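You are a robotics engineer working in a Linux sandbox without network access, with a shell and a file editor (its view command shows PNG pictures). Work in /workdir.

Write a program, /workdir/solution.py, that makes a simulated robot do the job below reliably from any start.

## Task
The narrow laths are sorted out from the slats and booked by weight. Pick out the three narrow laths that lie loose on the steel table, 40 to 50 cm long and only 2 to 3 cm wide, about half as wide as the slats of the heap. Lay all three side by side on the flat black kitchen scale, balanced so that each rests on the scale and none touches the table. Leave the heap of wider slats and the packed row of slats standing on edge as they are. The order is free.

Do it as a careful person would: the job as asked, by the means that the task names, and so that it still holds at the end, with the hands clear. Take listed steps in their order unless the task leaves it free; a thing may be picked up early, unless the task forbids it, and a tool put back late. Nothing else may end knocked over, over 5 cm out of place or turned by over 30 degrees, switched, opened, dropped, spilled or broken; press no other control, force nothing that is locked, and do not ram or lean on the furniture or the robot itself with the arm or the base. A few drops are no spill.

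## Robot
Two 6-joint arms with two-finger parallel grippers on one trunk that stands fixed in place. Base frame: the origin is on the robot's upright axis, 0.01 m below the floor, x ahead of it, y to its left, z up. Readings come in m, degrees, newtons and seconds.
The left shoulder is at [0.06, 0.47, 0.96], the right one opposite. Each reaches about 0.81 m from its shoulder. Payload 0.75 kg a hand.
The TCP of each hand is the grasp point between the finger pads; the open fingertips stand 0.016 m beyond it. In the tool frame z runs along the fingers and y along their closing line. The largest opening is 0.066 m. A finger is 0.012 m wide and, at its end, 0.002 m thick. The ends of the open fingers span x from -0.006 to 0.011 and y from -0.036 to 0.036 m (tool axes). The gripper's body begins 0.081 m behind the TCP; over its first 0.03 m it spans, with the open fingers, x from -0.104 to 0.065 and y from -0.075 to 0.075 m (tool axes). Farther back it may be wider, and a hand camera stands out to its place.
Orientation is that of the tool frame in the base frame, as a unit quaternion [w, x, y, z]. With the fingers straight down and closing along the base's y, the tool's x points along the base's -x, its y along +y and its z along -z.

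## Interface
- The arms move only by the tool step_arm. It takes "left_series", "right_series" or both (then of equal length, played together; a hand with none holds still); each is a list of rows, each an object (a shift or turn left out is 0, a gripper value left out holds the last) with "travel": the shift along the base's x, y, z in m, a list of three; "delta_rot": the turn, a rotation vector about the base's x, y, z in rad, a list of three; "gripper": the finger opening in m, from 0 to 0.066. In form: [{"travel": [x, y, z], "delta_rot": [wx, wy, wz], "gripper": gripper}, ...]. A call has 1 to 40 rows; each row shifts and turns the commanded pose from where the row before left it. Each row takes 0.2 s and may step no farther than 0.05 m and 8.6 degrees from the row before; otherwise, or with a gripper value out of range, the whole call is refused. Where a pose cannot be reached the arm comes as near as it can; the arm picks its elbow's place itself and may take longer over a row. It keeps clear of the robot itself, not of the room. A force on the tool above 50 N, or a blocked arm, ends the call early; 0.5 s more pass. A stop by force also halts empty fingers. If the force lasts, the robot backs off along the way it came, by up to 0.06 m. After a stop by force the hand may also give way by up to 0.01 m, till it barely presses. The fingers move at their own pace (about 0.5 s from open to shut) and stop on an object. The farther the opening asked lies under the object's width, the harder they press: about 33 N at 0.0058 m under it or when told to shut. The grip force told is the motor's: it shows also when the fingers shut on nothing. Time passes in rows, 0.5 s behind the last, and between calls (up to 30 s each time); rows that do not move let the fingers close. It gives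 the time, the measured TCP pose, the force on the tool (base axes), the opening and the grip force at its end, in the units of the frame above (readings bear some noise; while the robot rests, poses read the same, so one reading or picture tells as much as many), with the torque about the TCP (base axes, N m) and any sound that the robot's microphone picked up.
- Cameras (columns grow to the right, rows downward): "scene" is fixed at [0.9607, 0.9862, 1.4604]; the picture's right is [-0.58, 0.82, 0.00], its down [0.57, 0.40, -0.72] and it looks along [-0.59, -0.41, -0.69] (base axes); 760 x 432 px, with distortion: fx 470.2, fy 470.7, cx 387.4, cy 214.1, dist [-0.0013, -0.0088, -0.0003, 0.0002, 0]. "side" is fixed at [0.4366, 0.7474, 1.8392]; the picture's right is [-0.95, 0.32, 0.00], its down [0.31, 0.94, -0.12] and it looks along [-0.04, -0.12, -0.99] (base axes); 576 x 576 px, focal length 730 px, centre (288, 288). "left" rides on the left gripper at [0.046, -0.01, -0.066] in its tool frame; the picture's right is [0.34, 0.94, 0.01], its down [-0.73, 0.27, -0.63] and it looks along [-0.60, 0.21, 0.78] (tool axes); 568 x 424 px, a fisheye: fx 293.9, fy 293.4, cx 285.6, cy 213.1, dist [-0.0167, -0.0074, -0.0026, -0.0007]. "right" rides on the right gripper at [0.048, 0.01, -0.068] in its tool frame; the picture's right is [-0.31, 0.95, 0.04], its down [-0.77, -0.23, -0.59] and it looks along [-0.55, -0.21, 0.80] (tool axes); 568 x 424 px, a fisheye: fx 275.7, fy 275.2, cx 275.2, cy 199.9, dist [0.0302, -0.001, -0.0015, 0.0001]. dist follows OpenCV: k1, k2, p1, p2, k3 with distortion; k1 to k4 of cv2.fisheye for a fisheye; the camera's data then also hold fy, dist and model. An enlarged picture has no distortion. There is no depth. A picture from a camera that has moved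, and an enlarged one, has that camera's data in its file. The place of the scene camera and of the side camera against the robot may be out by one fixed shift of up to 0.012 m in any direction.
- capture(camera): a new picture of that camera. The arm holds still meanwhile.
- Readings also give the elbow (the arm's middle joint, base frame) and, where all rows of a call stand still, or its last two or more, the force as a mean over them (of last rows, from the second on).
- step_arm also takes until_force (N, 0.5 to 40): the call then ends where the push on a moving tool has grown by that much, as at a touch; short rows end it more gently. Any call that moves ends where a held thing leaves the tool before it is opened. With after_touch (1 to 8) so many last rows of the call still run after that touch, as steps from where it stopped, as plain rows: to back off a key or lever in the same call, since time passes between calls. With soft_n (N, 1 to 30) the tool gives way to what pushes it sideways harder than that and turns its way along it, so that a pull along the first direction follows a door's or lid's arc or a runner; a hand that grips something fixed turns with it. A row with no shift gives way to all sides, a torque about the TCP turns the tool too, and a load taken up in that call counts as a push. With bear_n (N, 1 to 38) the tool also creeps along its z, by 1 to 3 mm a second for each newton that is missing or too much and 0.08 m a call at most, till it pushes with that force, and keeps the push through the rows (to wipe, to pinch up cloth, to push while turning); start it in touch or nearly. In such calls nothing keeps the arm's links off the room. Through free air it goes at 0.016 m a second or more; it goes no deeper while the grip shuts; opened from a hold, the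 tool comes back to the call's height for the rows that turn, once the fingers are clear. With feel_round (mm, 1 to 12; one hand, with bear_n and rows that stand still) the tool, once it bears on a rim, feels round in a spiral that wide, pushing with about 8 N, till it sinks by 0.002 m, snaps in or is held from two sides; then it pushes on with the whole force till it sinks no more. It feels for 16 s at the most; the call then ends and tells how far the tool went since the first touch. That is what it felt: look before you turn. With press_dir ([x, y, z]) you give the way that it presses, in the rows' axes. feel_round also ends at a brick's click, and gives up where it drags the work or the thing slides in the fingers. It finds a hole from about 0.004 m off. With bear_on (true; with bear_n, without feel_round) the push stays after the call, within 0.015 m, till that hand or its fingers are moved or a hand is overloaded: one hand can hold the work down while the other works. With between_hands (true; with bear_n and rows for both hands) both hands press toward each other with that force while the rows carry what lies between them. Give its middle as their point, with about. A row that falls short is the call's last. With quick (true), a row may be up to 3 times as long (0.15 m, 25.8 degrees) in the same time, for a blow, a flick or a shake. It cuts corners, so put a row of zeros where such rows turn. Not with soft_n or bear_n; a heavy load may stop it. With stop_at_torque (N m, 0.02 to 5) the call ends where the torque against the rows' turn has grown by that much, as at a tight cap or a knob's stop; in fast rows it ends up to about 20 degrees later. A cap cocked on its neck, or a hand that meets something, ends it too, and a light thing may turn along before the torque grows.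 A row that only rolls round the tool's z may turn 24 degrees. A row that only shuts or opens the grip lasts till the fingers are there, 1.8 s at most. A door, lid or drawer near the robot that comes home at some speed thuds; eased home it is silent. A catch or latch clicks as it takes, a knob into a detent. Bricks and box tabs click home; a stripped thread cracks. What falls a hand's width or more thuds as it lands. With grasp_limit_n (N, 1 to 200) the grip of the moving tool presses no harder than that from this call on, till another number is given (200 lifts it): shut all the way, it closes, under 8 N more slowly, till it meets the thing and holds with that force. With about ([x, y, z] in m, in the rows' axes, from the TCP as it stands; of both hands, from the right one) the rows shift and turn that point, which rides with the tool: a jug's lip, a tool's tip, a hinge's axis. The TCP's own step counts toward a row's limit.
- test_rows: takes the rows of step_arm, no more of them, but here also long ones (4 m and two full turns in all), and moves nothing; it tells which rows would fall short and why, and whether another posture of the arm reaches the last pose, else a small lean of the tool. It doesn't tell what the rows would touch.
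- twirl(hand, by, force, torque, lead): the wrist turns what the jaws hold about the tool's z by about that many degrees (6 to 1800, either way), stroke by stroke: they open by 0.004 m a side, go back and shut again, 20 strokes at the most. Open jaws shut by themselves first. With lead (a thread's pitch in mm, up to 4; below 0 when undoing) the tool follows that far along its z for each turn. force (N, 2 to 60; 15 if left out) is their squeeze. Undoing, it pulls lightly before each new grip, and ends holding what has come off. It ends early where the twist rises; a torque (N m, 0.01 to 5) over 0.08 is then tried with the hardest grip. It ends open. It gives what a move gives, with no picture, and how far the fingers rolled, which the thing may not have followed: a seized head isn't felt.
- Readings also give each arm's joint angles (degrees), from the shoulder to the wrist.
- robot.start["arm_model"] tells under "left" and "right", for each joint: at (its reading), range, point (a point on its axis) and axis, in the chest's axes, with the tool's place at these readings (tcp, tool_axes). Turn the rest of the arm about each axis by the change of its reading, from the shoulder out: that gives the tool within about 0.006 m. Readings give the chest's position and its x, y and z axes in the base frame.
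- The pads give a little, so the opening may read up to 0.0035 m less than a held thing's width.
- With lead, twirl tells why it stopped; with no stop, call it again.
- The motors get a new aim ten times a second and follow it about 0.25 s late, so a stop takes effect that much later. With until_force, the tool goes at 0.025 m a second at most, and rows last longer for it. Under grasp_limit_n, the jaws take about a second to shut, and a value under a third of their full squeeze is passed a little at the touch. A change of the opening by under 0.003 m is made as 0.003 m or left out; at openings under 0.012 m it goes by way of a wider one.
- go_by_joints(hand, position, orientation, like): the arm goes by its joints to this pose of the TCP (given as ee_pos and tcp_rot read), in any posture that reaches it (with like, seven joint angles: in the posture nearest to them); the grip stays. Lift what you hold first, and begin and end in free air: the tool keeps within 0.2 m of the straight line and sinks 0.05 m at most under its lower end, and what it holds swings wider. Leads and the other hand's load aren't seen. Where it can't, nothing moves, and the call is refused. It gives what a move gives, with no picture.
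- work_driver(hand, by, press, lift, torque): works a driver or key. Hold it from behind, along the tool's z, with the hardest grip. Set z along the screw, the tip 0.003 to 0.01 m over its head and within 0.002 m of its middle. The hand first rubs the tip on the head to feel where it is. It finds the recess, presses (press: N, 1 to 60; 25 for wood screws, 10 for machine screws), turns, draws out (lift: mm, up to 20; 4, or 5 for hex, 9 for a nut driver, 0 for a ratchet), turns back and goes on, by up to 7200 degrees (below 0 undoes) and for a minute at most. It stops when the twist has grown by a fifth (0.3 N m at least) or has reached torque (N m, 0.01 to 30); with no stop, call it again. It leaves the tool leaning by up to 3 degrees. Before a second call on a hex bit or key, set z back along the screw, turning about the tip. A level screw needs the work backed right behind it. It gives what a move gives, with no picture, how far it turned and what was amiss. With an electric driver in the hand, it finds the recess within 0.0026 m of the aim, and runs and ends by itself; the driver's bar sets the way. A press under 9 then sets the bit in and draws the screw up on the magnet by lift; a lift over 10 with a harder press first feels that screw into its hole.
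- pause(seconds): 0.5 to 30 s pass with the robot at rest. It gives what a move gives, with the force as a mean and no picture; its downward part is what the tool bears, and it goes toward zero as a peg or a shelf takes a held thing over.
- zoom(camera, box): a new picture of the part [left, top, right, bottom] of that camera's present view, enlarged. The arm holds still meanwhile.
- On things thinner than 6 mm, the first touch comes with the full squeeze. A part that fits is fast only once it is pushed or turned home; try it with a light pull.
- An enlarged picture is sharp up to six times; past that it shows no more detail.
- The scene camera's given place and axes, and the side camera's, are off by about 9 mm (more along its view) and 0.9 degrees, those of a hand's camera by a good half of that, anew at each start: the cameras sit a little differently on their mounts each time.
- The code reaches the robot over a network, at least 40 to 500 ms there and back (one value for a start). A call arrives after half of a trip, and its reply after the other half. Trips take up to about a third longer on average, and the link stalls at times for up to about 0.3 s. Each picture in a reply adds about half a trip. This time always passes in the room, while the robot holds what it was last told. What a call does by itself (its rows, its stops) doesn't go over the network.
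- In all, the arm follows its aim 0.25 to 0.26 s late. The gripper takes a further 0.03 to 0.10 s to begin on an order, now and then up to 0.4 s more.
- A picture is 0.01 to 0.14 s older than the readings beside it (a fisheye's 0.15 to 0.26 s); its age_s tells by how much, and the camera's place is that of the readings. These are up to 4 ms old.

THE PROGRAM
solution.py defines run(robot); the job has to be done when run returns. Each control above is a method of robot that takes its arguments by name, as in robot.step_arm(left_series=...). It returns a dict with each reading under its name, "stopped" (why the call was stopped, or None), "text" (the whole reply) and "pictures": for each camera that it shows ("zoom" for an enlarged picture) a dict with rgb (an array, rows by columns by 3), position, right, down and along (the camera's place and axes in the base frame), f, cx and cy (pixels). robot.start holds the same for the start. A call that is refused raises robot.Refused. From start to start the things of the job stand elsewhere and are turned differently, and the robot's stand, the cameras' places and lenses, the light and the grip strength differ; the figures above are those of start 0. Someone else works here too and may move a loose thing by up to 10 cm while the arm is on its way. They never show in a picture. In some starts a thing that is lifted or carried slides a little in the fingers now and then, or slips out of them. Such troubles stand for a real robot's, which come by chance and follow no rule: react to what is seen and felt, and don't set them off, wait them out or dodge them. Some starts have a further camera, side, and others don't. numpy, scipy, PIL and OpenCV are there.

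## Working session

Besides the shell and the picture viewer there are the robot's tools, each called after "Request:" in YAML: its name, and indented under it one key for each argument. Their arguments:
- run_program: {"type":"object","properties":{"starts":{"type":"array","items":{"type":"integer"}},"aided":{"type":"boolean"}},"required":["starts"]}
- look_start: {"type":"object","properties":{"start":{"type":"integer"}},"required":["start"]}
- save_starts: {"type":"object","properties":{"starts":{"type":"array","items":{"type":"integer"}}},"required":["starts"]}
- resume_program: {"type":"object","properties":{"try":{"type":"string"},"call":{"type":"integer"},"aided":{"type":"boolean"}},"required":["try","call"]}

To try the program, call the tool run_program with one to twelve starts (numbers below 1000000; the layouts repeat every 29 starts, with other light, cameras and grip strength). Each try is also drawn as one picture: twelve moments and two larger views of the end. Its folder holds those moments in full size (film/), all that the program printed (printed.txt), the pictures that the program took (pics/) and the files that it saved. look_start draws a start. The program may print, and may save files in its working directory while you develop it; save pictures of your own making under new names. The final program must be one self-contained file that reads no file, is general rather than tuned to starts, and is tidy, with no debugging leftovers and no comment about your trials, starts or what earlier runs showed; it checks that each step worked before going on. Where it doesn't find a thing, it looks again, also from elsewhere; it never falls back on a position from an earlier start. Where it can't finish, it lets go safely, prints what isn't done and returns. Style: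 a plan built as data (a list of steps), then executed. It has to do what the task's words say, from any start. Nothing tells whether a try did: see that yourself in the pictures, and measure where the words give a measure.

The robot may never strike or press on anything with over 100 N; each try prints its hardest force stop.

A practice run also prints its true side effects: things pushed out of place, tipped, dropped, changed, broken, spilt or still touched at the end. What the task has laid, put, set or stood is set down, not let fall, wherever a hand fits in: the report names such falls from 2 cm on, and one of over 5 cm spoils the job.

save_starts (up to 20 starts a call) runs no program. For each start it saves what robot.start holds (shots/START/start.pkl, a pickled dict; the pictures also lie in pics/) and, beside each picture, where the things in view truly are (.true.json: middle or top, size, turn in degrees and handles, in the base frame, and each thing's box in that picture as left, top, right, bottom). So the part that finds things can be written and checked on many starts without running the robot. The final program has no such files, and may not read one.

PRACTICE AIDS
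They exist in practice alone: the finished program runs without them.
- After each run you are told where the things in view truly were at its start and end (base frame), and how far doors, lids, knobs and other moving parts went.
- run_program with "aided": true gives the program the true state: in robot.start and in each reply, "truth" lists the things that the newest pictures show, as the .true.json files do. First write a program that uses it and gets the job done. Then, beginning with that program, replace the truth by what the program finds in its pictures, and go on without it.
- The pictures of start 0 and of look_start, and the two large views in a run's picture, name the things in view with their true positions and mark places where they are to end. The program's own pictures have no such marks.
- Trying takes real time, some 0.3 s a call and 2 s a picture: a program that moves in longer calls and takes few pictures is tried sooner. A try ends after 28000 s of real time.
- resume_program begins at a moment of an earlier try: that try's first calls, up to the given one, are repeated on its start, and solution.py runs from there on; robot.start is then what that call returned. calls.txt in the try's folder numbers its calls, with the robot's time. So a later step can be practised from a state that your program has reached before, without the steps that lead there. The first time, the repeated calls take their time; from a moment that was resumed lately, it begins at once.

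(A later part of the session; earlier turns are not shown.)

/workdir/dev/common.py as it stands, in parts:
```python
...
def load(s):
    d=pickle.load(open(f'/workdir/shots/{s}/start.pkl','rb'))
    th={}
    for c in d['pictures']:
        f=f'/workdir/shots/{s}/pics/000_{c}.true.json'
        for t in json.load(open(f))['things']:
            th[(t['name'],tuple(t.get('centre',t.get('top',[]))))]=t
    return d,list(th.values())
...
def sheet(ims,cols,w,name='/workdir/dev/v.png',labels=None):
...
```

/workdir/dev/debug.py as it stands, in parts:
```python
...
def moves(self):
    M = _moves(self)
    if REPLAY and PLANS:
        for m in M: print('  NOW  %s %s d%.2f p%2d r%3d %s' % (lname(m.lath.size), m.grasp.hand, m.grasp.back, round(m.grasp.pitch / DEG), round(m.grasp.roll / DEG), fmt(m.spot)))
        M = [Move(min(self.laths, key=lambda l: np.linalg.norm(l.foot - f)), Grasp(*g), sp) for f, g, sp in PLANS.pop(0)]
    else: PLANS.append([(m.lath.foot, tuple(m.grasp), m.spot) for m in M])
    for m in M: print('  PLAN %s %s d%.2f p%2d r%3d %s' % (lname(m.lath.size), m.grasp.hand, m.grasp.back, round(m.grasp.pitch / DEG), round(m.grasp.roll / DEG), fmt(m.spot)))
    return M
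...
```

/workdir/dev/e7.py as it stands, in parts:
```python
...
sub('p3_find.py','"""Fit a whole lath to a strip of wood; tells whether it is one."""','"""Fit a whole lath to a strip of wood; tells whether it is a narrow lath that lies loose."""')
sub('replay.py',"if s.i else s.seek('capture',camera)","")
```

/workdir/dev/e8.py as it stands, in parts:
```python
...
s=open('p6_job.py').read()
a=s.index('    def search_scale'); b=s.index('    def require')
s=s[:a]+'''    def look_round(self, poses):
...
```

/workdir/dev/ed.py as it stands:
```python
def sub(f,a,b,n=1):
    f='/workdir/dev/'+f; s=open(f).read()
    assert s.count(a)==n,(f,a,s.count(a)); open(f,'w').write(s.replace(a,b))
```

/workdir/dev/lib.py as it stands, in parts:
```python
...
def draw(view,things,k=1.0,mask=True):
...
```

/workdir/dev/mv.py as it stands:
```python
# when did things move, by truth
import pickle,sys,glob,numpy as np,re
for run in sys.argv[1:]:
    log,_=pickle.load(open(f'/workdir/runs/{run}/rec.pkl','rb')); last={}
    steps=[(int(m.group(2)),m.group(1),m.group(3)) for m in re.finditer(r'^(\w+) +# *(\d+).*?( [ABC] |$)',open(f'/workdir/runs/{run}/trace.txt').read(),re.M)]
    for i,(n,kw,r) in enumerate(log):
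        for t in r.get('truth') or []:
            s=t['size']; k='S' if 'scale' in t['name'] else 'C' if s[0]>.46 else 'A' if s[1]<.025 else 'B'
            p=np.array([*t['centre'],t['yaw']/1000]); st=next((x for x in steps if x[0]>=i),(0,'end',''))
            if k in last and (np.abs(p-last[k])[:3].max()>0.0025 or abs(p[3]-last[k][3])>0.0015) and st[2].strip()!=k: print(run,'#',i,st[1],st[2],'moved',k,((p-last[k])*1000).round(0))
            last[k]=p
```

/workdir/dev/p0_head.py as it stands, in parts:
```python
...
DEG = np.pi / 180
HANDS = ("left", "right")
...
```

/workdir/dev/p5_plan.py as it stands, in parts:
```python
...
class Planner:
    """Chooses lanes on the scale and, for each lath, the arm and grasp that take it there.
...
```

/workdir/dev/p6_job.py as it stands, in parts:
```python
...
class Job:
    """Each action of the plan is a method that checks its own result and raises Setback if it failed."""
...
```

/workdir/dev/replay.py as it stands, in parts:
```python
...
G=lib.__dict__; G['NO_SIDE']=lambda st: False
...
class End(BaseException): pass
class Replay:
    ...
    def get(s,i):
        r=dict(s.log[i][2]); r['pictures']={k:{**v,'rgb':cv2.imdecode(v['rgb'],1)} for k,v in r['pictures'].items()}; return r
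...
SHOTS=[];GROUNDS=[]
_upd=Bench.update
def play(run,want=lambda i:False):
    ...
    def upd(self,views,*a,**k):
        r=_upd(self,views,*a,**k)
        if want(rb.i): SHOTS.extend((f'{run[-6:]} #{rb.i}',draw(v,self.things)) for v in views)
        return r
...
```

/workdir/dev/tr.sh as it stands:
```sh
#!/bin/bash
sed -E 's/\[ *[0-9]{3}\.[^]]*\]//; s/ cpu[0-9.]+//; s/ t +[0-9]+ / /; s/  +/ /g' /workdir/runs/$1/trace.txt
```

Request:
run_program:
  starts: [45,48,58,49,50,55,56,57]
  aided: true

```text
start 45: the program ran to its end; ended at 263 s after 212 calls; force stops 0; side effects: none; picture: runs/009_start45/film.png
truly, at the start (base frame, m): narrow lath middle [0.56, 0.222, 0.798], turned 17.0 degrees; kitchen scale middle [0.592, 0.062, 0.796], turned -99.0 degrees; narrow lath middle [0.563, -0.078, 0.798], turned 1.0 degrees; narrow lath middle [0.542, -0.127, 0.796], turned 2.0 degrees; wood splinter middle [0.484, 0.145, 0.789], turned -46.0 degrees; stacked slat middle [0.481, 0.332, 0.865], turned 2.0 degrees; stacked slat middle [0.456, 0.351, 0.866], turned 2.0 degrees; kitchen scale tare button middle [0.499, 0.021, 0.806], slid to -0.0 (shut 0.0, open 0.002); stacked slat middle [0.46, 0.37, 0.866], turned 2.0 degrees; stacked slat middle [0.44, 0.389, 0.865], turned 2.0 degrees; stacked slat middle [0.484, 0.332, 0.813], turned 2.0 degrees; stacked slat middle [0.467, 0.41, 0.865], turned 2.0 degrees; stacked slat middle [0.478, 0.37, 0.813], turned 2.0 degrees; stacked slat middle [0.458, 0.39, 0.813], turned 2.0 degrees; stacked slat middle [0.451, 0.43, 0.866], turned 2.0 degrees; stacked slat middle [0.46, 0.45, 0.866], turned 2.0 degrees
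truly, at the end (base frame, m): narrow lath middle [0.592, 0.13, 0.816], turned -11.0 degrees; kitchen scale middle [0.592, 0.062, 0.796], turned -99.0 degrees; narrow lath middle [0.557, 0.098, 0.816], turned -10.0 degrees; narrow lath middle [0.53, 0.057, 0.814], turned -9.0 degrees; stacked slat middle [0.451, 0.43, 0.866], turned 2.0 degrees; stacked slat middle [0.458, 0.489, 0.866], turned 2.0 degrees; stacked slat middle [0.462, 0.469, 0.866], turned 2.0 degrees; stacked slat middle [0.46, 0.45, 0.866], turned 2.0 degrees; stacked slat middle [0.44, 0.389, 0.865], turned 2.0 degrees; stacked slat middle [0.467, 0.41, 0.865], turned 2.0 degrees; short wide slat middle [0.386, 0.674, 0.901], turned 14.0 degrees; stacked slat middle [0.46, 0.37, 0.866], turned 2.0 degrees; stacked slat middle [0.481, 0.528, 0.865], turned 2.0 degrees; stacked slat middle [0.456, 0.351, 0.866], turned 2.0 degrees; stacked slat middle [0.478, 0.548, 0.865], turned 2.0 degrees; stacked slat middle [0.494, 0.509, 0.865], turned 2.0 degrees
truly, parts that move: kitchen scale tare button slides from 0 (shut) to 2 (open) mm: -0 at the start, -0 to -0 on the way, -0 at the end
NO SIDE
The three laths lie side by side on the scale.

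start 48: the program ran to its end; ended at 163 s after 127 calls; force stops 0; side effects: none; picture: runs/009_start48/film.png
truly, at the start (base frame, m): narrow lath middle [0.65, -0.359, 0.8], turned -51.0 degrees; kitchen scale middle [0.573, -0.486, 0.798], turned -127.0 degrees; narrow lath middle [0.484, -0.574, 0.801], turned -44.0 degrees; narrow lath middle [0.414, -0.608, 0.798], turned 141.0 degrees; kitchen scale tare button middle [0.471, -0.479, 0.808], slid to -0.0 (shut 0.0, open 0.002); wood crumb middle [0.443, -0.432, 0.791], turned -56.0 degrees; wood crumb middle [0.457, -0.33, 0.791], turned -129.0 degrees; stacked slat middle [0.661, -0.178, 0.869], turned -38.0 degrees; wooden slat middle [0.368, -0.785, 0.809], turned -19.0 degrees; stacked slat middle [0.674, -0.138, 0.867], turned -38.0 degrees; stacked slat middle [0.676, -0.166, 0.868], turned -38.0 degrees; stacked slat middle [0.668, -0.208, 0.867], turned -38.0 degrees; stacked slat middle [0.707, -0.114, 0.868], turned -38.0 degrees; stacked slat middle [0.687, -0.149, 0.815], turned -38.0 degrees; wood splinter middle [0.703, -0.588, 0.791], turned -84.0 degrees; stacked slat middle [0.707, -0.139, 0.868], turned -38.0 degrees
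truly, at the end (base frame, m): narrow lath middle [0.588, -0.414, 0.818], turned -37.0 degrees; kitchen scale middle [0.573, -0.486, 0.798], turned -127.0 degrees; narrow lath middle [0.56, -0.435, 0.819], turned -38.0 degrees; narrow lath middle [0.516, -0.462, 0.816], turned 143.0 degrees; kitchen scale tare button middle [0.471, -0.479, 0.808], slid to -0.0 (shut 0.0, open 0.002); wood crumb middle [0.443, -0.432, 0.791], turned -56.0 degrees
truly, parts that move: kitchen scale tare button slides from 0 (shut) to 2 (open) mm: -0 at the start, -0 to -0 on the way, -0 at the end
NO SIDE
The three laths lie side by side on the scale.

start 58: the program ran to its end; ended at 173 s after 124 calls; force stops 0; side effects: none; picture: runs/009_start58/film.png
truly, at the start (base frame, m): narrow lath middle [0.298, 0.81, 0.801], turned 47.0 degrees; kitchen scale middle [0.445, 0.724, 0.798], turned -41.0 degrees; narrow lath middle [0.52, 0.636, 0.801], turned 49.0 degrees; narrow lath middle [0.558, 0.575, 0.798], turned 51.0 degrees; kitchen scale tare button middle [0.43, 0.623, 0.809], slid to -0.0 (shut 0.0, open 0.002); wood crumb middle [0.268, 0.619, 0.791], turned 10.0 degrees; wood splinter middle [0.281, 0.711, 0.791], turned -65.0 degrees
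truly, at the end (base frame, m): narrow lath middle [0.396, 0.767, 0.818], turned 49.0 degrees; kitchen scale middle [0.445, 0.724, 0.798], turned -41.0 degrees; narrow lath middle [0.427, 0.742, 0.819], turned 49.0 degrees; narrow lath middle [0.418, 0.668, 0.816], turned 49.0 degrees; wood crumb middle [0.404, 0.595, 0.791], turned 3.0 degrees; kitchen scale tare button middle [0.43, 0.623, 0.809], slid to -0.0 (shut 0.0, open 0.002); wood splinter middle [0.281, 0.711, 0.791], turned -65.0 degrees
truly, parts that move: kitchen scale tare button slides from 0 (shut) to 2 (open) mm: -0 at the start, -0 to -0 on the way, -0 at the end
NO SIDE
The three laths lie side by side on the scale.

start 49: the program ran to its end; ended at 217 s after 174 calls; force stops 0; side effects: none; picture: runs/009_start49/film.png
truly, at the start (base frame, m): narrow lath middle [0.575, 0.25, 0.798], turned -9.0 degrees; kitchen scale middle [0.611, 0.083, 0.796], turned -83.0 degrees; narrow lath middle [0.597, -0.038, 0.798], turned 5.0 degrees; narrow lath middle [0.579, -0.101, 0.796], turned 5.0 degrees; short wooden slat middle [0.357, 0.74, 0.914], turned 18.0 degrees; short wide slat middle [0.378, 0.69, 0.901], turned 18.0 degrees; stacked slat middle [0.444, 0.704, 0.865], turned 5.0 degrees; stacked slat middle [0.448, 0.723, 0.865], turned 5.0 degrees; stacked slat middle [0.429, 0.819, 0.865], turned 5.0 degrees; stacked slat middle [0.445, 0.801, 0.865], turned 5.0 degrees; stacked slat middle [0.453, 0.782, 0.865], turned 5.0 degrees; stacked slat middle [0.466, 0.745, 0.865], turned 5.0 degrees; stacked slat middle [0.467, 0.765, 0.865], turned 5.0 degrees; stacked slat middle [0.44, 0.839, 0.865], turned 5.0 degrees; stacked slat middle [0.476, 0.687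, 0.865], turned 5.0 degrees; stacked slat middle [0.459, 0.647, 0.865], turned 5.0 degrees
truly, at the end (base frame, m): narrow lath middle [0.584, 0.147, 0.816], turned 2.0 degrees; kitchen scale middle [0.611, 0.083, 0.796], turned -83.0 degrees; narrow lath middle [0.566, 0.104, 0.816], turned 7.0 degrees; narrow lath middle [0.552, 0.057, 0.814], turned 6.0 degrees; stacked slat middle [0.456, 0.449, 0.866], turned 5.0 degrees; stacked slat middle [0.448, 0.408, 0.865], turned 5.0 degrees; stacked slat middle [0.46, 0.508, 0.866], turned 5.0 degrees; stacked slat middle [0.465, 0.469, 0.866], turned 5.0 degrees; stacked slat middle [0.465, 0.489, 0.866], turned 5.0 degrees; stacked slat middle [0.473, 0.43, 0.865], turned 5.0 degrees; stacked slat middle [0.469, 0.39, 0.866], turned 5.0 degrees; short wide slat middle [0.378, 0.69, 0.901], turned 18.0 degrees; stacked slat middle [0.466, 0.37, 0.866], turned 5.0 degrees; stacked slat middle [0.481, 0.549, 0.865], turned 5.0 degrees; stacked slat middle [0.477, 0.569, 0.865], turned 5.0 degrees; stacked slat middle [0.495, 0.53, 0.865], turned 5.0 degrees
truly, parts that move: kitchen scale tare button slides from 0 (shut) to 2 (open) mm: -0 at the start, -0 to -0 on the way, -0 at the end
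NO SIDE
The three laths lie side by side on the scale.

start 50: the program ran to its end; ended at 886 s after 682 calls; force stops 0; side effects: none; picture: runs/009_start50/film.png
truly, at the start (base frame, m): narrow lath middle [0.596, 0.196, 0.794], turned 8.0 degrees; kitchen scale middle [0.617, 0.06, 0.792], turned -78.0 degrees; narrow lath middle [0.559, -0.087, 0.794], turned 0.0 degrees; narrow lath middle [0.565, -0.138, 0.792], turned 0.0 degrees; short wooden slat middle [0.419, 0.721, 0.91], turned 12.0 degrees; short wide slat middle [0.436, 0.668, 0.897], turned 12.0 degrees; stacked slat middle [0.503, 0.677, 0.861], turned 0.0 degrees; stacked slat middle [0.498, 0.793, 0.861], turned 0.0 degrees; stacked slat middle [0.509, 0.696, 0.861], turned 0.0 degrees; stacked slat middle [0.512, 0.773, 0.861], turned 0.0 degrees; stacked slat middle [0.519, 0.754, 0.861], turned 0.0 degrees; stacked slat middle [0.511, 0.812, 0.861], turned 0.0 degrees; stacked slat middle [0.529, 0.715, 0.861], turned 0.0 degrees; stacked slat middle [0.531, 0.735, 0.861], turned 0.0 degrees; stacked slat middle [0.509, 0.832, 0.861], turned 0.0 degrees; stacked slat middle [0.513, 0.618, 0.861], turned 0.0 degrees
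truly, at the end (base frame, m): narrow lath middle [0.541, 0.116, 0.812], turned 12.0 degrees; kitchen scale middle [0.587, 0.058, 0.792], turned -78.0 degrees; narrow lath middle [0.529, 0.075, 0.812], turned 12.0 degrees; narrow lath middle [0.539, 0.031, 0.81], turned 12.0 degrees; stacked slat middle [0.492, 0.421, 0.861], turned 0.0 degrees; short wide slat middle [0.436, 0.668, 0.897], turned 12.0 degrees; stacked slat middle [0.48, 0.382, 0.861], turned 0.0 degrees; stacked slat middle [0.501, 0.48, 0.862], turned 0.0 degrees; stacked slat middle [0.502, 0.441, 0.862], turned 0.0 degrees; stacked slat middle [0.504, 0.461, 0.862], turned 0.0 degrees; stacked slat middle [0.508, 0.402, 0.861], turned 0.0 degrees; stacked slat middle [0.499, 0.361, 0.861], turned 0.0 degrees; short wooden slat middle [0.419, 0.721, 0.91], turned 12.0 degrees; stacked slat middle [0.495, 0.342, 0.862], turned 0.0 degrees; stacked slat middle [0.526, 0.519, 0.861], turned 0.0 degrees; stacked slat middle [0.523, 0.539, 0.861], turned 0.0 degrees
truly, parts that move: kitchen scale tare button slides from 0 (shut) to 2 (open) mm: -0 at the start, -0 to -0 on the way, -0 at the end
NO SIDE
Setback at carry: the lath is not where it was expected
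Setback at lift: the lath is not where it was expected
Setback at lift: the lath is not where it was expected
Setback at lift: the lath is not where it was expected
Setback at lift: the lath is not where it was expected
Setback at lift: the lath is not where it was expected
Setback at lift: the lath is not where it was expected
Setback at lift: the lath is not where it was expected
Setback at lift: the lath is not where it was expected
Setback at lift: the lath is not where it was expected
Setback at carry: the lath is not where it was expected
The three laths lie side by side on the scale.

start 55: the program ran to its end; ended at 201 s after 137 calls; force stops 0; side effects: none; picture: runs/009_start55/film.png
truly, at the start (base frame, m): narrow lath middle [0.585, 0.21, 0.793], turned 21.0 degrees; kitchen scale middle [0.627, 0.043, 0.792], turned -81.0 degrees; narrow lath middle [0.629, -0.078, 0.794], turned 7.0 degrees; narrow lath middle [0.605, -0.141, 0.791], turned 7.0 degrees; short wooden slat middle [0.353, 0.692, 0.91], turned 20.0 degrees; short wide slat middle [0.377, 0.642, 0.897], turned 20.0 degrees; stacked slat middle [0.423, 0.774, 0.861], turned 7.0 degrees; stacked slat middle [0.439, 0.756, 0.861], turned 7.0 degrees; stacked slat middle [0.448, 0.738, 0.861], turned 7.0 degrees; stacked slat middle [0.445, 0.679, 0.861], turned 7.0 degrees; stacked slat middle [0.433, 0.794, 0.861], turned 7.0 degrees; stacked slat middle [0.441, 0.659, 0.861], turned 7.0 degrees; stacked slat middle [0.463, 0.72, 0.861], turned 7.0 degrees; stacked slat middle [0.463, 0.701, 0.861], turned 7.0 degrees; stacked slat middle [0.429, 0.814, 0.861], turned 7.0 degrees; stacked slat middle [0.474, 0.643, 0.861], turned 7.0 degrees
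truly, at the end (base frame, m): narrow lath middle [0.605, 0.107, 0.811], turned 9.0 degrees; kitchen scale middle [0.627, 0.043, 0.792], turned -81.0 degrees; narrow lath middle [0.571, 0.061, 0.812], turned 9.0 degrees; narrow lath middle [0.577, 0.018, 0.809], turned 10.0 degrees; short wide slat middle [0.377, 0.642, 0.897], turned 20.0 degrees; stacked slat middle [0.465, 0.464, 0.861], turned 7.0 degrees; short wooden slat middle [0.353, 0.692, 0.91], turned 20.0 degrees; stacked slat middle [0.47, 0.445, 0.862], turned 7.0 degrees; stacked slat middle [0.463, 0.404, 0.861], turned 7.0 degrees; stacked slat middle [0.471, 0.425, 0.861], turned 7.0 degrees; stacked slat middle [0.46, 0.563, 0.861], turned 7.0 degrees; stacked slat middle [0.484, 0.506, 0.861], turned 7.0 degrees; stacked slat middle [0.456, 0.364, 0.861], turned 7.0 degrees; stacked slat middle [0.479, 0.525, 0.861], turned 7.0 degrees; stacked slat middle [0.481, 0.387, 0.861], turned 7.0 degrees; stacked slat middle [0.463, 0.583, 0.861], turned 7.0 degrees
truly, parts that move: kitchen scale tare button slides from 0 (shut) to 2 (open) mm: -0 at the start, -0 to -0 on the way, -0 at the end
NO SIDE
The three laths lie side by side on the scale.

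start 56: the program ran to its end; ended at 281 s after 159 calls; force stops 0; side effects: none; picture: runs/009_start56/film.png
truly, at the start (base frame, m): narrow lath middle [0.587, 0.167, 0.798], turned 11.0 degrees; kitchen scale middle [0.607, 0.023, 0.797], turned -85.0 degrees; narrow lath middle [0.587, -0.117, 0.799], turned -2.0 degrees; narrow lath middle [0.558, -0.178, 0.796], turned -2.0 degrees; short wooden slat middle [0.438, 0.684, 0.914], turned 11.0 degrees; stacked slat middle [0.519, 0.753, 0.866], turned -2.0 degrees; short wide slat middle [0.453, 0.631, 0.901], turned 11.0 degrees; stacked slat middle [0.532, 0.772, 0.866], turned -2.0 degrees; stacked slat middle [0.531, 0.792, 0.865], turned -2.0 degrees; stacked slat middle [0.533, 0.734, 0.865], turned -2.0 degrees; stacked slat middle [0.539, 0.714, 0.866], turned -2.0 degrees; stacked slat middle [0.551, 0.695, 0.865], turned -2.0 degrees; stacked slat middle [0.527, 0.656, 0.865], turned -2.0 degrees; stacked slat middle [0.547, 0.675, 0.865], turned -2.0 degrees; stacked slat middle [0.52, 0.638, 0.865], turned -2.0 degrees; stacked slat middle [0.548, 0.752, 0.814], turned -2.0 degrees
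truly, at the end (base frame, m): narrow lath middle [0.586, 0.086, 0.816], turned 5.0 degrees; kitchen scale middle [0.607, 0.023, 0.797], turned -85.0 degrees; narrow lath middle [0.564, 0.045, 0.817], turned 5.0 degrees; narrow lath middle [0.553, -0.002, 0.814], turned 6.0 degrees; short wide slat middle [0.453, 0.631, 0.901], turned 11.0 degrees; short wooden slat middle [0.438, 0.684, 0.914], turned 11.0 degrees; stacked slat middle [0.513, 0.441, 0.866], turned -2.0 degrees; stacked slat middle [0.502, 0.382, 0.866], turned -2.0 degrees; stacked slat middle [0.515, 0.422, 0.866], turned -2.0 degrees; stacked slat middle [0.513, 0.402, 0.866], turned -2.0 degrees; stacked slat middle [0.489, 0.343, 0.866], turned -2.0 degrees; stacked slat middle [0.523, 0.539, 0.865], turned -2.0 degrees; stacked slat middle [0.539, 0.479, 0.866], turned -2.0 degrees; stacked slat middle [0.537, 0.499, 0.866], turned -2.0 degrees; stacked slat middle [0.517, 0.362, 0.866], turned -2.0 degrees; stacked slat middle [0.53, 0.559, 0.865], turned -2.0 degrees
truly, parts that move: kitchen scale tare button slides from 0 (shut) to 2 (open) mm: -0 at the start, -0 to -0 on the way, -0 at the end
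NO SIDE
Setback at hover: the lath is not where it was expected
The three laths lie side by side on the scale.

start 57: the program ran to its end; ended at 187 s after 153 calls; force stops 0; side effects: none; picture: runs/009_start57/film.png
truly, at the start (base frame, m): narrow lath middle [0.557, 0.19, 0.797], turned -17.0 degrees; kitchen scale middle [0.58, 0.036, 0.796], turned -94.0 degrees; narrow lath middle [0.554, -0.105, 0.798], turned -4.0 degrees; narrow lath middle [0.52, -0.157, 0.795], turned -3.0 degrees; wood crumb middle [0.383, 0.012, 0.788], turned -57.0 degrees; stacked slat middle [0.475, 0.326, 0.866], turned -3.0 degrees; stacked slat middle [0.498, 0.305, 0.865], turned -3.0 degrees; stacked slat middle [0.481, 0.345, 0.865], turned -3.0 degrees; stacked slat middle [0.463, 0.366, 0.865], turned -3.0 degrees; kitchen scale tare button middle [0.49, -0.012, 0.806], slid to -0.0 (shut 0.0, open 0.002); stacked slat middle [0.501, 0.305, 0.813], turned -3.0 degrees; wood splinter middle [0.557, 0.142, 0.788], turned -48.0 degrees; stacked slat middle [0.509, 0.324, 0.813], turned -3.0 degrees; stacked slat middle [0.491, 0.385, 0.865], turned -3.0 degrees; stacked slat middle [0.499, 0.344, 0.813], turned -3.0 degrees; stacked slat middle [0.48, 0.365, 0.813], turned -3.0 degrees
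truly, at the end (base frame, m): narrow lath middle [0.525, 0.105, 0.815], turned -3.0 degrees; kitchen scale middle [0.579, 0.037, 0.796], turned -94.0 degrees; narrow lath middle [0.523, 0.067, 0.816], turned -3.0 degrees; narrow lath middle [0.557, 0.026, 0.813], turned -3.0 degrees; short wide slat middle [0.433, 0.655, 0.901], turned 10.0 degrees; stacked slat middle [0.489, 0.463, 0.866], turned -3.0 degrees; stacked slat middle [0.477, 0.405, 0.865], turned -3.0 degrees; stacked slat middle [0.491, 0.444, 0.866], turned -3.0 degrees; stacked slat middle [0.488, 0.424, 0.865], turned -3.0 degrees; stacked slat middle [0.463, 0.366, 0.865], turned -3.0 degrees; stacked slat middle [0.491, 0.385, 0.865], turned -3.0 degrees; stacked slat middle [0.515, 0.501, 0.865], turned -3.0 degrees; stacked slat middle [0.514, 0.521, 0.865], turned -3.0 degrees; stacked slat middle [0.501, 0.561, 0.865], turned -3.0 degrees; stacked slat middle [0.481, 0.345, 0.865], turned -3.0 degrees; stacked slat middle [0.527, 0.48, 0.864], turned -3.0 degrees
truly, parts that move: kitchen scale tare button slides from 0 (shut) to 2 (open) mm: -0 at the start, -0 to -0 on the way, -0 at the end
NO SIDE
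The three laths lie side by side on the scale.
```

```bash
cd /workdir/dev; python mv.py 009_start{45,48,58,49,50,55,56,57}; bash tr.sh 009_start50 | grep -A1 -E "GONE|SCALE" | grep -v '^--' | head -24; bash tr.sh 009_start56 | grep -A1 -E "GONE|SCALE"; grep SCALE ../runs/009*/trace.txt
```

```text
009_start45 # 193 release  C  moved B [ 1.  3.  0. -1.]
009_start48 # 112 release  C  moved B [ 3.  4.  0. -1.]
009_start49 # 111 lower  B  moved A [ 1. -4.  0. -3.]
009_start49 # 113 release  B  moved A [ 0.  4.  0. -2.]
009_start50 # 23 straddle  A  moved S [-30.  -2.   0.   0.]
 SCALE MOVED ( -30 -2 0 -0.0)
straddle # 29 F18 l r0.519 z 18 w45.1 tab+2 A ( 36 134 -0 -3.7) p 0.2 r 0.9 TRUE ( 37 133 1 -4.0) tilt 0
 GONE B [(0.72, 25), (0.64, 39)]
carry # 86 F20 r r0.529 z 60 w27.5 tab+1 B ( -57 22 46 -1.4) p-4.1 r 5.1 TRUE ( -65 21 28 -2.0) tilt 6
 GONE B [(0.35, 26), (0.26, 23)]
lift #137 F18 r r0.461 z 59 w27.5 tab+1 B ( -61 -138 46 -13.7) p-1.5 r 5.9 TRUE ( -62 -136 28 -13.0) tilt 9
 GONE B [(0.32, 44), (0.25, 28)]
lift #184 F20 r r0.465 z 64 w27.5 tab+1 B ( -59 -130 46 -14.6) p-1.4 r 5.7 TRUE ( -54 -136 31 -10.0) tilt 10
 GONE B [(0.4, 30), (0.14, 21)]
lift #231 F17 r r0.457 z 60 w27.5 tab+1 B ( -57 -139 53 -11.8) p-6.5 r 5.4 TRUE ( -59 -137 28 -10.0) tilt 9
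 GONE B [(0.38, 26), (0.58, 24)]
lift #275 F20 r r0.458 z 61 w27.5 tab+1 B ( -52 -135 46 -10.3) p-1.4 r 3.3 TRUE ( -56 -142 29 -11.0) tilt 9
 GONE B [(0.67, 24), (0.17, 23)]
lift #322 F19 r r0.459 z 63 w27.5 tab+1 B ( -54 -146 48 -12.0) p-1.3 r 3.8 TRUE ( -55 -143 29 -11.0) tilt 9
 GONE B [(0.71, 17), (0.38, 26)]
lift #370 F20 r r0.459 z 61 w27.5 tab+1 B ( -55 -132 48 -10.4) p-0.0 r 3.2 TRUE ( -59 -141 27 -11.0) tilt 9
 GONE B [(0.26, 23), (0.56, 25)]
lift #414 F20 r r0.458 z 61 w27.5 tab-0 B ( -53 -129 41 -10.4) p-2.4 r 4.7 TRUE ( -56 -132 33 -10.0) tilt 7
 GONE B [(0.63, 19), (0.39, 36)]
lift #459 F20 r r0.463 z 57 w27.5 tab+1 B ( -56 -125 46 -10.8) p-0.9 r 4.9 TRUE ( -57 -132 26 -11.0) tilt 8
 GONE B [(0.35, 23), (0.4, 25)]
lift #503 F21 r r0.467 z 54 w27.5 tab-1 B ( -57 -129 41 -12.1) p-3.9 r 4.6 TRUE ( -54 -133 27 -11.0) tilt 9
 GONE C [(0.94, 35), (1.0, 55)]
carry #594 F21 r r0.556 z 63 w27.5 tab+1 C ( -51 -16 32 0.3) p 4.0 r 1.5 TRUE ( -46 -16 32 0.0) tilt 5
 GONE C [(1.0, 2), (1.0, 50)]
carry # 41 F24 l r0.555 z 59 w21.3 tab+8 A ( -17 61 39 -0.3) p-0.1 r-3.1 TRUE ( -14 61 38 0.0) tilt 2
--
 SCALE MOVED ( -2 2 0 2.0)
straddle #118 F 9 r r0.445 z 21 w51.0 tab+3 C ( -75 -196 0 -9.4) p-0.4 r-0.5 TRUE ( -66 -196 -0 -7.0) tilt 0
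../runs/009_start50/trace.txt:   SCALE MOVED ( -30   -2   0  -0.0)
../runs/009_start56/trace.txt:   SCALE MOVED (  -2    2   0   2.0)
../runs/009_start58/trace.txt:   SCALE MOVED (  29   10   0  90.3)
../runs/009_start58/trace.txt:   SCALE MOVED ( -28  -11   0 -90.1)
```

```bash
cd /workdir/dev; bash tr.sh 009_start50 | sed -n '6,8p;17,22p;28,34p'; bash tr.sh 009_start49 | grep -B3 -A1 "#111"; cat > t29.py <<'E'
from replay import *
import io,contextlib
from multiprocessing import Pool
def show(a):
    run,w=a.split(':'); W=[int(x) for x in w.split(',')]
    def want(i):
        if i>max(W)+1: raise End()
        return any(abs(i-w)<=1 for w in W)
    with contextlib.redirect_stdout(io.StringIO()) as o: play(run,want)
    if 'Error' in o.getvalue(): print(o.getvalue()[-300:])
    return SHOTS
with Pool(2,maxtasksperchild=1) as p: S=sum(p.map(show,sys.argv[1:],1),[])
sheet([s[1] for s in S],4,440,labels=[s[0] for s in S])
E
python - <<'E'
from ed import sub
sub('replay.py',"""        r=_upd(self,views,*a,**k)
        if want(rb.i): SHOTS.extend((f'{run[-6:]} #{rb.i}',draw(v,self.things)) for v in views)""","""        old=list(self.laths); r=_upd(self,views,*a,**k)
        if want(rb.i): SHOTS.extend((f'{run[-6:]} #{rb.i}',draw(v,self.things+([] if k else [l for l in old if l not in self.laths]))) for v in views)""")
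E
python t29.py 009_start50:86,137,184 009_start56:41
```

```text
 PLAN A left d0.03 p20 r -2 ( -40 66 18 0.0)
 PLAN B right d0.08 p35 r 5 ( -60 26 18 0.0)
 PLAN C right d0.06 p35 r 2 ( -60 -16 18 0.0)
hover # 59 F19 r r0.480 z102 w66.0 tab+0 B ( -56 -135 1 -12.3) p 0.0 r 0.5 TRUE ( -58 -136 0 -12.0) tilt 0
straddle # 66 F15 r r0.474 z 27 w43.0 tab+0 B ( -56 -135 1 -12.3) p 0.0 r 0.5 TRUE ( -58 -136 0 -12.0) tilt 0
grip # 67 F 8 r r0.473 z 27 w27.5 tab+0 B ( -56 -135 1 -12.3) p 0.0 r 0.5 TRUE ( -58 -136 1 -12.0) tilt 5
lift # 79 F20 r r0.448 z 65 w27.5 tab+0 B ( -53 -131 46 -10.1) p-0.4 r 5.2 TRUE ( -59 -137 34 -12.0) tilt 6
 GONE B [(0.72, 25), (0.64, 39)]
carry # 86 F20 r r0.529 z 60 w27.5 tab+1 B ( -57 22 46 -1.4) p-4.1 r 5.1 TRUE ( -65 21 28 -2.0) tilt 6
 B ( -60 -137 1 -13.6) p-0.1 r 0.1 TRUE ( -61 -137 0 -13.0) tilt 0
 PLAN B right d0.08 p35 r 5 ( -40 26 18 0.0)
 PLAN C right d0.05 p30 r 2 ( -60 -16 18 0.0)
hover #120 F17 r r0.483 z 93 w65.6 tab+1 B ( -60 -137 1 -13.6) p-0.0 r 0.2 TRUE ( -61 -137 0 -13.0) tilt 0
straddle #127 F13 r r0.473 z 22 w43.7 tab+1 B ( -60 -137 1 -13.6) p-0.0 r 0.2 TRUE ( -61 -137 0 -13.0) tilt 0
grip #128 F 5 r r0.473 z 22 w27.5 tab+1 B ( -60 -137 1 -13.6) p-0.0 r 0.2 TRUE ( -61 -138 1 -14.0) tilt 5
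 GONE B [(0.35, 26), (0.26, 23)]
```

View /workdir/dev/v.png

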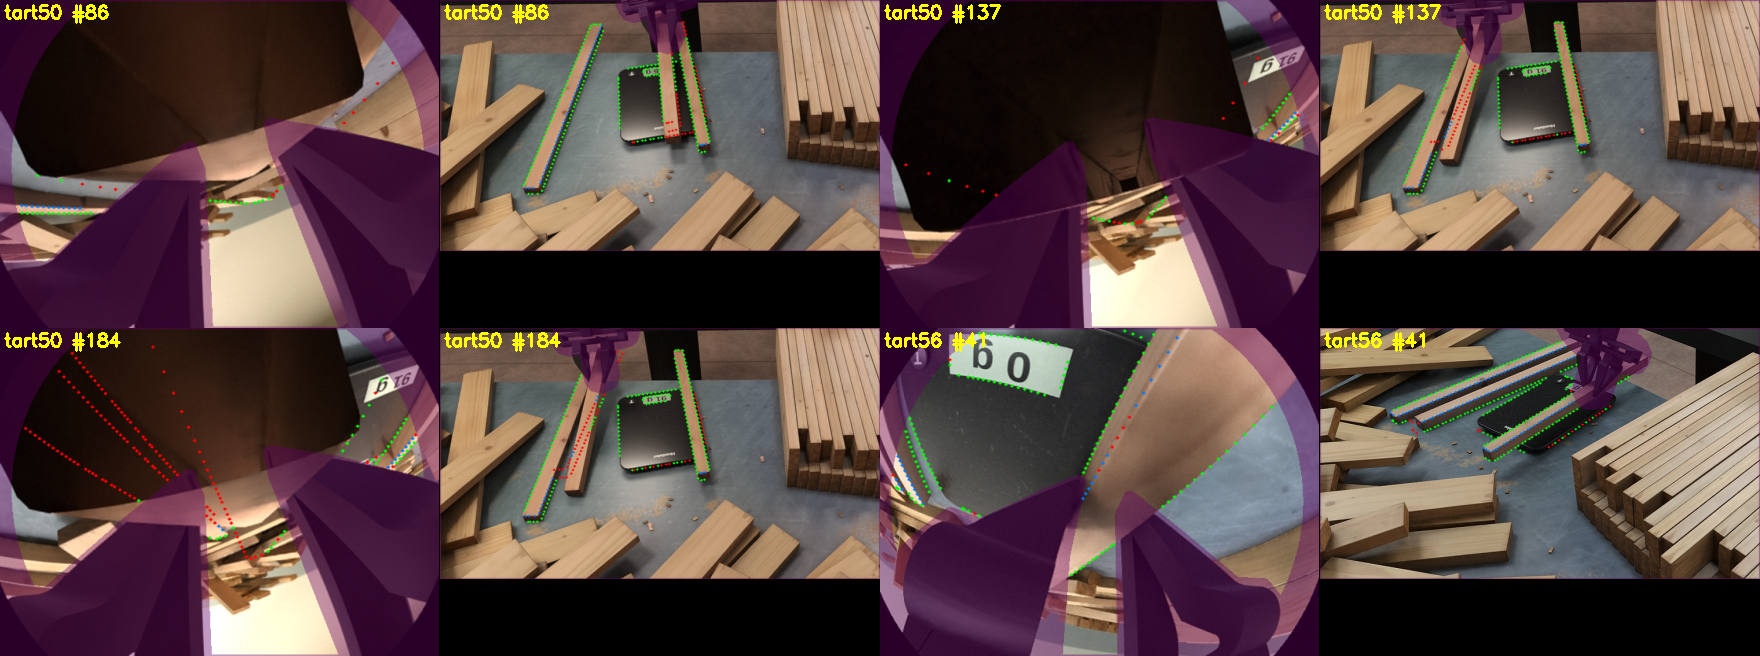

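```bash
cd /workdir/dev; bash tr.sh 009_start50 | grep PLAN | tail -6; cat > tplan.py <<'E'
from replay import *
import io,contextlib
from multiprocessing import Pool
os.makedirs('/workdir/dev/cache',exist_ok=True)
def state(run):
    f=f'/workdir/dev/cache/{run}.pkl'
    if not os.path.exists(f):
        def stop(self): pickle.dump((self.bench,self.ground,[h for h in HANDS if h in self.eyes.registered]),open(f,'wb')); raise End()
        Job.plan=stop
        with contextlib.redirect_stdout(io.StringIO()): play(run)
    return pickle.load(open(f,'rb'))
def show(M): return '|'.join('%s%s d%d p%d r%d %s'%(G['lname'](m.lath.size),m.grasp.hand[0],round(m.grasp.back*100),round(m.grasp.pitch/DEG),round(m.grasp.roll/DEG),','.join('%d'%x for x in (m.spot*(100,100,100,1/DEG)).round()[[0,1]])) for m in M)
def one(run):
    b,g,h=state(run)
    return run[9:]+' '+show(Planner(b,g,h,[],float(os.environ.get('LEV',.08))).moves())
if __name__=='__main__':
    runs=sorted(os.path.basename(r) for g in sys.argv[1:] for r in glob.glob('/workdir/runs/'+g) if '008_start45' not in r)
    with Pool(2,maxtasksperchild=1) as p: print('\n'.join(p.map(one,runs,1)))
E
LEV=0.02 OMP_NUM_THREADS=1 python tplan.py '00[789]*'
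```

```text
 PLAN C right d0.05 p30 r 2 ( -60 -16 18 0.0)
 PLAN B right d0.08 p35 r 5 ( -50 26 18 0.0)
 PLAN C right d0.06 p35 r 2 ( -50 -16 18 0.0)
 PLAN B right d0.08 p35 r 5 ( -50 26 18 0.0)
 PLAN C right d0.06 p35 r 2 ( -50 -16 18 0.0)
 PLAN C right d0.05 p35 r 2 ( -60 -16 18 0.0)
  NOW  B left d0.00 p 0 r  0 ( -20   24  18   0.0)
  NOW  C left d0.00 p10 r  0 ( -60  -17  18   0.0)
  NOW  A left d0.00 p 0 r  0 (   0   63  18   0.0)
  PLAN B left d0.00 p 0 r  0 (   0   24  17   0.0)
  PLAN C left d0.00 p10 r  0 ( -60  -17  17   0.0)
  PLAN A left d0.00 p 0 r  0 (   0   63  17   0.0)
  NOW  B left d0.02 p35 r -5 ( -10   27  18   0.0)
  NOW  C right d0.07 p15 r  0 ( -95 -154   0   2.5)
  NOW  C left d0.01 p30 r -2 ( -60  -16  18   0.0)
  NOW  A left d0.01 p10 r  0 (   0   66  18   0.0)
  PLAN B left d0.06 p30 r -2 (   0   26  18   0.0)
  PLAN C right d0.06 p15 r  2 ( -97 -153   0   2.5)
  PLAN C left d0.05 p20 r -2 ( -60  -16  18   0.0)
  PLAN A left d0.01 p10 r  0 ( -10   66  18   0.0)
  NOW  A right d0.02 p25 r  2 (   0   64  18   0.0)
  NOW  B right d0.00 p 0 r  0 ( -10   25  18   0.0)
  NOW  C right d0.00 p15 r  0 ( -60  -17  18   0.0)
  PLAN A right d0.04 p20 r  2 (   0   63  18   0.0)
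  PLAN B right d0.00 p 0 r  0 (   0   24  18   0.0)
  PLAN C right d0.00 p 0 r  0 ( -60  -17  18   0.0)
  NOW  B right d0.11 p25 r  0 (-140 -115   0  -4.4)
  NOW  B left d0.04 p35 r-10 (   0   25  18   0.0)
  NOW  C right d0.07 p20 r  2 (-118 -119   0 -20.6)
  NOW  C left d0.03 p35 r -5 ( -30  -17  18   0.0)
  NOW  A left d0.02 p20 r -2 ( -10   64  18   0.0)
  PLAN A left d0.03 p20 r  0 ( -10   64  18   0.0)
  PLAN B right d0.15 p35 r  7 ( -50   25  18   0.0)
  PLAN C right d0.12 p35 r  5 ( -50  -17  18   0.0)
  NOW  A left d0.02 p30 r  0 ( -20   64  18   0.0)
  NOW  B right d0.07 p15 r  0 (-110 -123   0  -4.2)
  NOW  B left d0.03 p35 r -5 ( -30   25  18   0.0)
  NOW  C right d0.03 p10 r  0 (-116 -142   0  -2.6)
  NOW  C left d0.04 p35 r -7 ( -60  -17  18   0.0)
  PLAN A left d0.04 p25 r  0 ( -20   65  18   0.0)
  PLAN B right d0.07 p15 r  0 (-110 -138   0   2.9)
  PLAN B left d0.09 p35 r -5 ( -20   25  18   0.0)
  PLAN C right d0.03 p10 r  0 ( -96 -143   0  -2.6)
  PLAN C left d0.09 p35 r -2 ( -60  -17  18   0.0)
  NOW  B right d0.10 p20 r  0 (-128 -119   0  -2.8)
  NOW  B left d0.05 p35 r-10 ( -20   26  18   0.0)
  NOW  C right d0.05 p15 r  0 (-135 -120   0 -16.5)
  NOW  C left d0.03 p35 r -5 ( -60  -16  18   0.0)
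  NOW  A left d0.02 p20 r -2 ( -10   66  18   0.0)
  PLAN B left d0.14 p35 r-10 (   0   26  17   0.0)
  PLAN C right d0.10 p35 r  5 ( -60  -16  17   0.0)
  PLAN A left d0.03 p20 r  0 ( -10   65  17   0.0)
  NOW  A left d0.02 p25 r  0 ( -10   66  18   0.0)
  NOW  B right d0.08 p20 r  2 ( -98 -121   0  -1.3)
  NOW  B left d0.03 p35 r -5 ( -20   26  18   0.0)
  NOW  C right d0.05 p15 r  2 ( -97 -143   0  -8.2)
  NOW  C left d0.03 p35 r -5 ( -60  -17  18   0.0)
  PLAN A left d0.03 p20 r  0 ( -10   66  18   0.0)
  PLAN B right d0.08 p20 r  2 ( -98 -121   0  -1.3)
  PLAN B left d0.05 p35 r -2 ( -20   26  18   0.0)
  PLAN C right d0.05 p15 r  2 ( -97 -143   0  -8.2)
  PLAN C left d0.06 p35 r -2 ( -60  -17  18   0.0)
  NOW  A left d0.02 p35 r -2 ( -30   66  18   0.0)
  NOW  B right d0.02 p35 r  5 ( -30   26  18   0.0)
  NOW  C right d0.01 p25 r  0 ( -50  -17  18   0.0)
  PLAN A left d0.05 p30 r -2 ( -20   66  18   0.0)
  PLAN B right d0.05 p35 r  2 ( -20   26  18   0.0)
  PLAN C right d0.01 p25 r  0 ( -50  -17  18   0.0)
  NOW  A left d0.02 p20 r  0 ( -10   65  18   0.0)
  NOW  B right d0.09 p20 r  0 (-136 -121   0  -5.2)
  NOW  B left d0.03 p35 r-10 (   0   25  18   0.0)
  NOW  C right d0.05 p35 r 10 ( -60  -17  18   0.0)
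  PLAN A left d0.02 p20 r  0 ( -10   65  18   0.0)
  PLAN B right d0.09 p20 r  0 (-116 -121   0  -5.2)
  PLAN B left d0.08 p35 r -7 (   0   25  18   0.0)
  PLAN C right d0.08 p35 r  5 ( -60  -17  18   0.0)
  NOW  B right d0.08 p20 r  0 (-105 -126   0  -4.6)
  NOW  B left d0.03 p35 r -7 (   0   25  18   0.0)
  NOW  C right d0.05 p15 r  2 (-115 -128   0 -12.6)
  NOW  C left d0.03 p35 r -2 ( -60  -16  18   0.0)
  NOW  A left d0.02 p20 r  0 ( -20   64  18   0.0)
  PLAN B right d0.08 p20 r  0 (-104 -126   0   2.3)
  PLAN B left d0.08 p35 r -5 (   0   25  18   0.0)
  PLAN C right d0.05 p15 r  2 ( -95 -128   0  -5.7)
  PLAN C left d0.07 p35 r -2 ( -60  -16  18   0.0)
  PLAN A left d0.03 p20 r  0 ( -10   64  18   0.0)
  NOW  B right d0.10 p25 r  2 (-138 -114   0  -4.5)
  NOW  B left d0.03 p35 r-10 (   0   27  18   0.0)
  NOW  C right d0.07 p15 r  2 (-116 -132   0 -20.6)
  NOW  C left d0.03 p35 r -7 ( -30  -16  18   0.0)
  NOW  A left d0.02 p20 r  0 ( -10   66  18   0.0)
  PLAN B right d0.10 p25 r  2 (-118 -114   0  -4.5)
  PLAN B left d0.08 p35 r -7 (   0   27  18   0.0)
  PLAN C right d0.09 p35 r  5 ( -60  -16  18   0.0)
  PLAN A left d0.02 p20 r  0 ( -10   66  18   0.0)
  NOW  A left d0.02 p15 r  0 ( -10   66  18   0.0)
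  NOW  B right d0.08 p20 r  2 (-125 -119   0  -5.5)
  NOW  B left d0.03 p35 r -7 (   0   26  18   0.0)
  NOW  C right d0.05 p10 r  2 (-130 -132   0 -19.2)
  NOW  C left d0.03 p35 r -2 ( -20  -16  18   0.0)
  PLAN A left d0.02 p15 r  0 ( -10   66  18   0.0)
  PLAN B right d0.08 p20 r  2 (-126 -119   0  -5.5)
  PLAN B left d0.06 p35 r -5 (   0   26  18   0.0)
  PLAN C right d0.08 p35 r  7 ( -60  -16  18   0.0)
  NOW  B right d0.09 p25 r  2 (-145 -118   0  -9.8)
  NOW  B left d0.02 p35 r -5 (   0   26  18   0.0)
  NOW  C right d0.06 p15 r  0 (-146 -130   0 -18.9)
  NOW  C left d0.02 p35 r -5 ( -10  -16  18   0.0)
  NOW  A left d0.02 p10 r  0 ( -20   65  18   0.0)
  PLAN B right d0.09 p25 r  2 (-145 -118   0  -9.8)
  PLAN B left d0.06 p30 r -5 (   0   26  18   0.0)
  PLAN C right d0.06 p15 r  0 (-146 -130   0 -18.9)
  PLAN C left d0.05 p30 r -2 ( -10  -16  18   0.0)
  PLAN A left d0.02 p10 r  0 ( -20   65  18   0.0)
  NOW  A left d0.02 p20 r  0 ( -10   67  18   0.0)
  NOW  B right d0.06 p15 r  0 (-107 -128   0   3.0)
  NOW  B left d0.02 p35 r -2 ( -40   27  18   0.0)
  NOW  C right d0.04 p10 r  0 (-101 -135   0  -3.8)
  NOW  C left d0.01 p35 r -5 ( -60  -16  18   0.0)
  PLAN A left d0.02 p20 r  0 ( -10   67  18   0.0)
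  PLAN B right d0.06 p15 r  0 (-107 -128   0   3.0)
  PLAN B left d0.05 p30 r -2 ( -40   27  18   0.0)
  PLAN C right d0.04 p10 r  0 (-101 -135   0  -3.8)
  PLAN C left d0.05 p30 r  0 ( -60  -16  18   0.0)
  NOW  A right d0.02 p25 r  2 ( -30   66  18   0.0)
  NOW  B right d0.00 p 0 r  0 ( -40   27  18   0.0)
  NOW  C right d0.00 p20 r  0 ( -60  -16  18   0.0)
  PLAN A right d0.03 p20 r  2 ( -30   66  18   0.0)
  PLAN B right d0.00 p 0 r  0 ( -40   27  18   0.0)
  PLAN C right d0.00 p20 r  0 ( -60  -16  18   0.0)
  NOW  A left d0.02 p20 r  0 ( -20   66  18   0.0)
  NOW  B right d0.09 p25 r  0 (-148 -120   0  -2.7)
  NOW  B left d0.03 p35 r-10 ( -40   26  18   0.0)
  NOW  C right d0.05 p15 r  0 (-135 -122   0 -16.5)
  NOW  C left d0.03 p35 r -5 ( -60  -17  18   0.0)
  PLAN A left d0.02 p20 r  0 ( -20   66  18   0.0)
  PLAN B right d0.09 p25 r  0 (-128 -120   0  -2.7)
  PLAN B left d0.08 p35 r -7 ( -40   26  18   0.0)
  PLAN C right d0.08 p35 r  7 ( -60  -17  18   0.0)
  NOW  A left d0.02 p20 r -2 ( -40   66  18   0.0)
  NOW  B right d0.05 p15 r  0 (-146 -101   0 -19.4)
  NOW  B left d0.03 p35 r-10 ( -10   26  18   0.0)
  NOW  C right d0.04 p35 r  5 ( -60  -16  18   0.0)
  PLAN A left d0.03 p20 r -2 ( -40   66  18   0.0)
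  PLAN B right d0.08 p35 r  5 ( -60   26  18   0.0)
  PLAN C right d0.06 p35 r  2 ( -60  -16  18   0.0)
  NOW  A left d0.02 p35 r -2 ( -20   66  18   0.0)
  NOW  B right d0.07 p35 r 10 ( -60   22  18   1.5)
  NOW  C right d0.04 p35 r  7 ( -60  -16  18   1.5)
  PLAN A left d0.04 p30 r -2 ( -20   66  18   0.0)
  PLAN B right d0.09 p35 r  7 ( -60   26  18   0.0)
  PLAN C right d0.08 p35 r  2 ( -50  -16  18   1.5)
  NOW  A left d0.02 p35 r -2 ( -20   65  18   0.0)
  NOW  B right d0.05 p35 r 10 ( -60   26  18   0.0)
  NOW  C right d0.03 p35 r  7 ( -40  -17  18   0.0)
  PLAN A left d0.04 p30 r -2 ( -20   65  18   0.0)
  PLAN B right d0.08 p35 r  5 ( -50   26  18   0.0)
  PLAN C right d0.07 p35 r  2 ( -40  -17  18   0.0)
  NOW  A left d0.02 p10 r  0 ( -60   67  18   1.5)
  NOW  B right d0.05 p10 r  0 ( -75 -130   0  -6.5)
  NOW  B left d0.04 p35 r-10 ( -60   27  18   1.5)
  NOW  C right d0.03 p35 r 10 ( -40  -16  18   1.5)
  PLAN A left d0.02 p10 r  0 ( -60   67  18   1.5)
  PLAN B right d0.10 p35 r 10 ( -60   27  18   1.5)
  PLAN C right d0.08 p35 r  7 ( -20  -12  18   1.5)
  NOW  A left d0.00 p 0 r  0 (   0   66  18   0.0)
  NOW  B left d0.00 p 0 r  0 (   0   26  18   0.0)
  NOW  C left d0.01 p 5 r  0 ( -60  -17  18   0.0)
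  PLAN A left d0.00 p 0 r  0 (   0   66  18   0.0)
  PLAN B left d0.00 p 0 r  0 (   0   26  18   0.0)
  PLAN C left d0.01 p 5 r  0 ( -60  -17  18   0.0)
0 Bl d0 p0 r0 0,2|Cl d0 p10 r0 -6,-2|Al d0 p0 r0 0,6
1 Bl d6 p30 r-2 0,3|Cr d6 p15 r2 -10,-15|Cl d5 p20 r-2 -6,-2|Al d1 p10 r0 -1,7
15 Al d3 p20 r0 -1,6|Br d15 p35 r7 -5,3|Cr d12 p35 r5 -5,-2
19 Ar d4 p20 r2 0,6|Br d0 p0 r0 0,2|Cr d0 p0 r0 -6,-2
20 Bl d14 p35 r-10 0,3|Cr d10 p35 r5 -6,-2|Al d3 p20 r0 -1,7
22 Al d4 p25 r0 -2,6|Br d7 p15 r0 -11,-14|Bl d9 p35 r-5 -2,3|Cr d3 p10 r0 -10,-14|Cl d9 p35 r-2 -6,-2
40 Al d3 p20 r0 -1,7|Br d8 p20 r2 -10,-12|Bl d5 p35 r-2 -2,3|Cr d5 p15 r2 -10,-14|Cl d6 p35 r-2 -6,-2
41 Al d5 p30 r-2 -2,7|Br d5 p35 r2 -2,3|Cr d1 p25 r0 -5,-2
42 Al d2 p20 r0 -1,7|Br d9 p20 r0 -12,-12|Bl d8 p35 r-7 0,3|Cr d8 p35 r5 -6,-2
43 Br d8 p20 r0 -10,-13|Bl d8 p35 r-5 0,3|Cr d5 p15 r2 -9,-13|Cl d7 p35 r-2 -6,-2|Al d3 p20 r0 -1,6
44 Br d10 p25 r2 -12,-11|Bl d8 p35 r-7 0,3|Cr d9 p35 r5 -6,-2|Al d2 p20 r0 -1,7
47 Al d2 p15 r0 -1,7|Br d8 p20 r2 -13,-12|Bl d6 p35 r-5 0,3|Cr d8 p35 r7 -6,-2
53 Br d9 p25 r2 -15,-12|Bl d6 p30 r-5 0,3|Cr d6 p15 r0 -15,-13|Cl d5 p30 r-2 -1,-2|Al d2 p10 r0 -2,7
45 Al d2 p20 r0 -1,7|Br d6 p15 r0 -11,-13|Bl d5 p30 r-2 -4,3|Cr d4 p10 r0 -10,-14|Cl d5 p30 r0 -6,-2
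48 Ar d3 p20 r2 -3,7|Br d0 p0 r0 -4,3|Cr d0 p20 r0 -6,-2
49 Al d2 p20 r0 -2,7|Br d9 p25 r0 -13,-12|Bl d8 p35 r-7 -4,3|Cr d8 p35 r7 -6,-2
50 Al d3 p20 r-2 -4,7|Br d8 p35 r5 -6,3|Cr d6 p35 r2 -6,-2
55 Al d4 p30 r-2 -2,7|Br d9 p35 r7 -6,3|Cr d8 p35 r2 -5,-2
56 Al d4 p30 r-2 -2,7|Br d8 p35 r5 -5,3|Cr d7 p35 r2 -4,-2
57 Al d2 p10 r0 -6,7|Br d10 p35 r10 -6,3|Cr d8 p35 r7 -2,-1
58 Al d0 p0 r0 0,7|Bl d0 p0 r0 0,3|Cl d1 p5 r0 -6,-2
```

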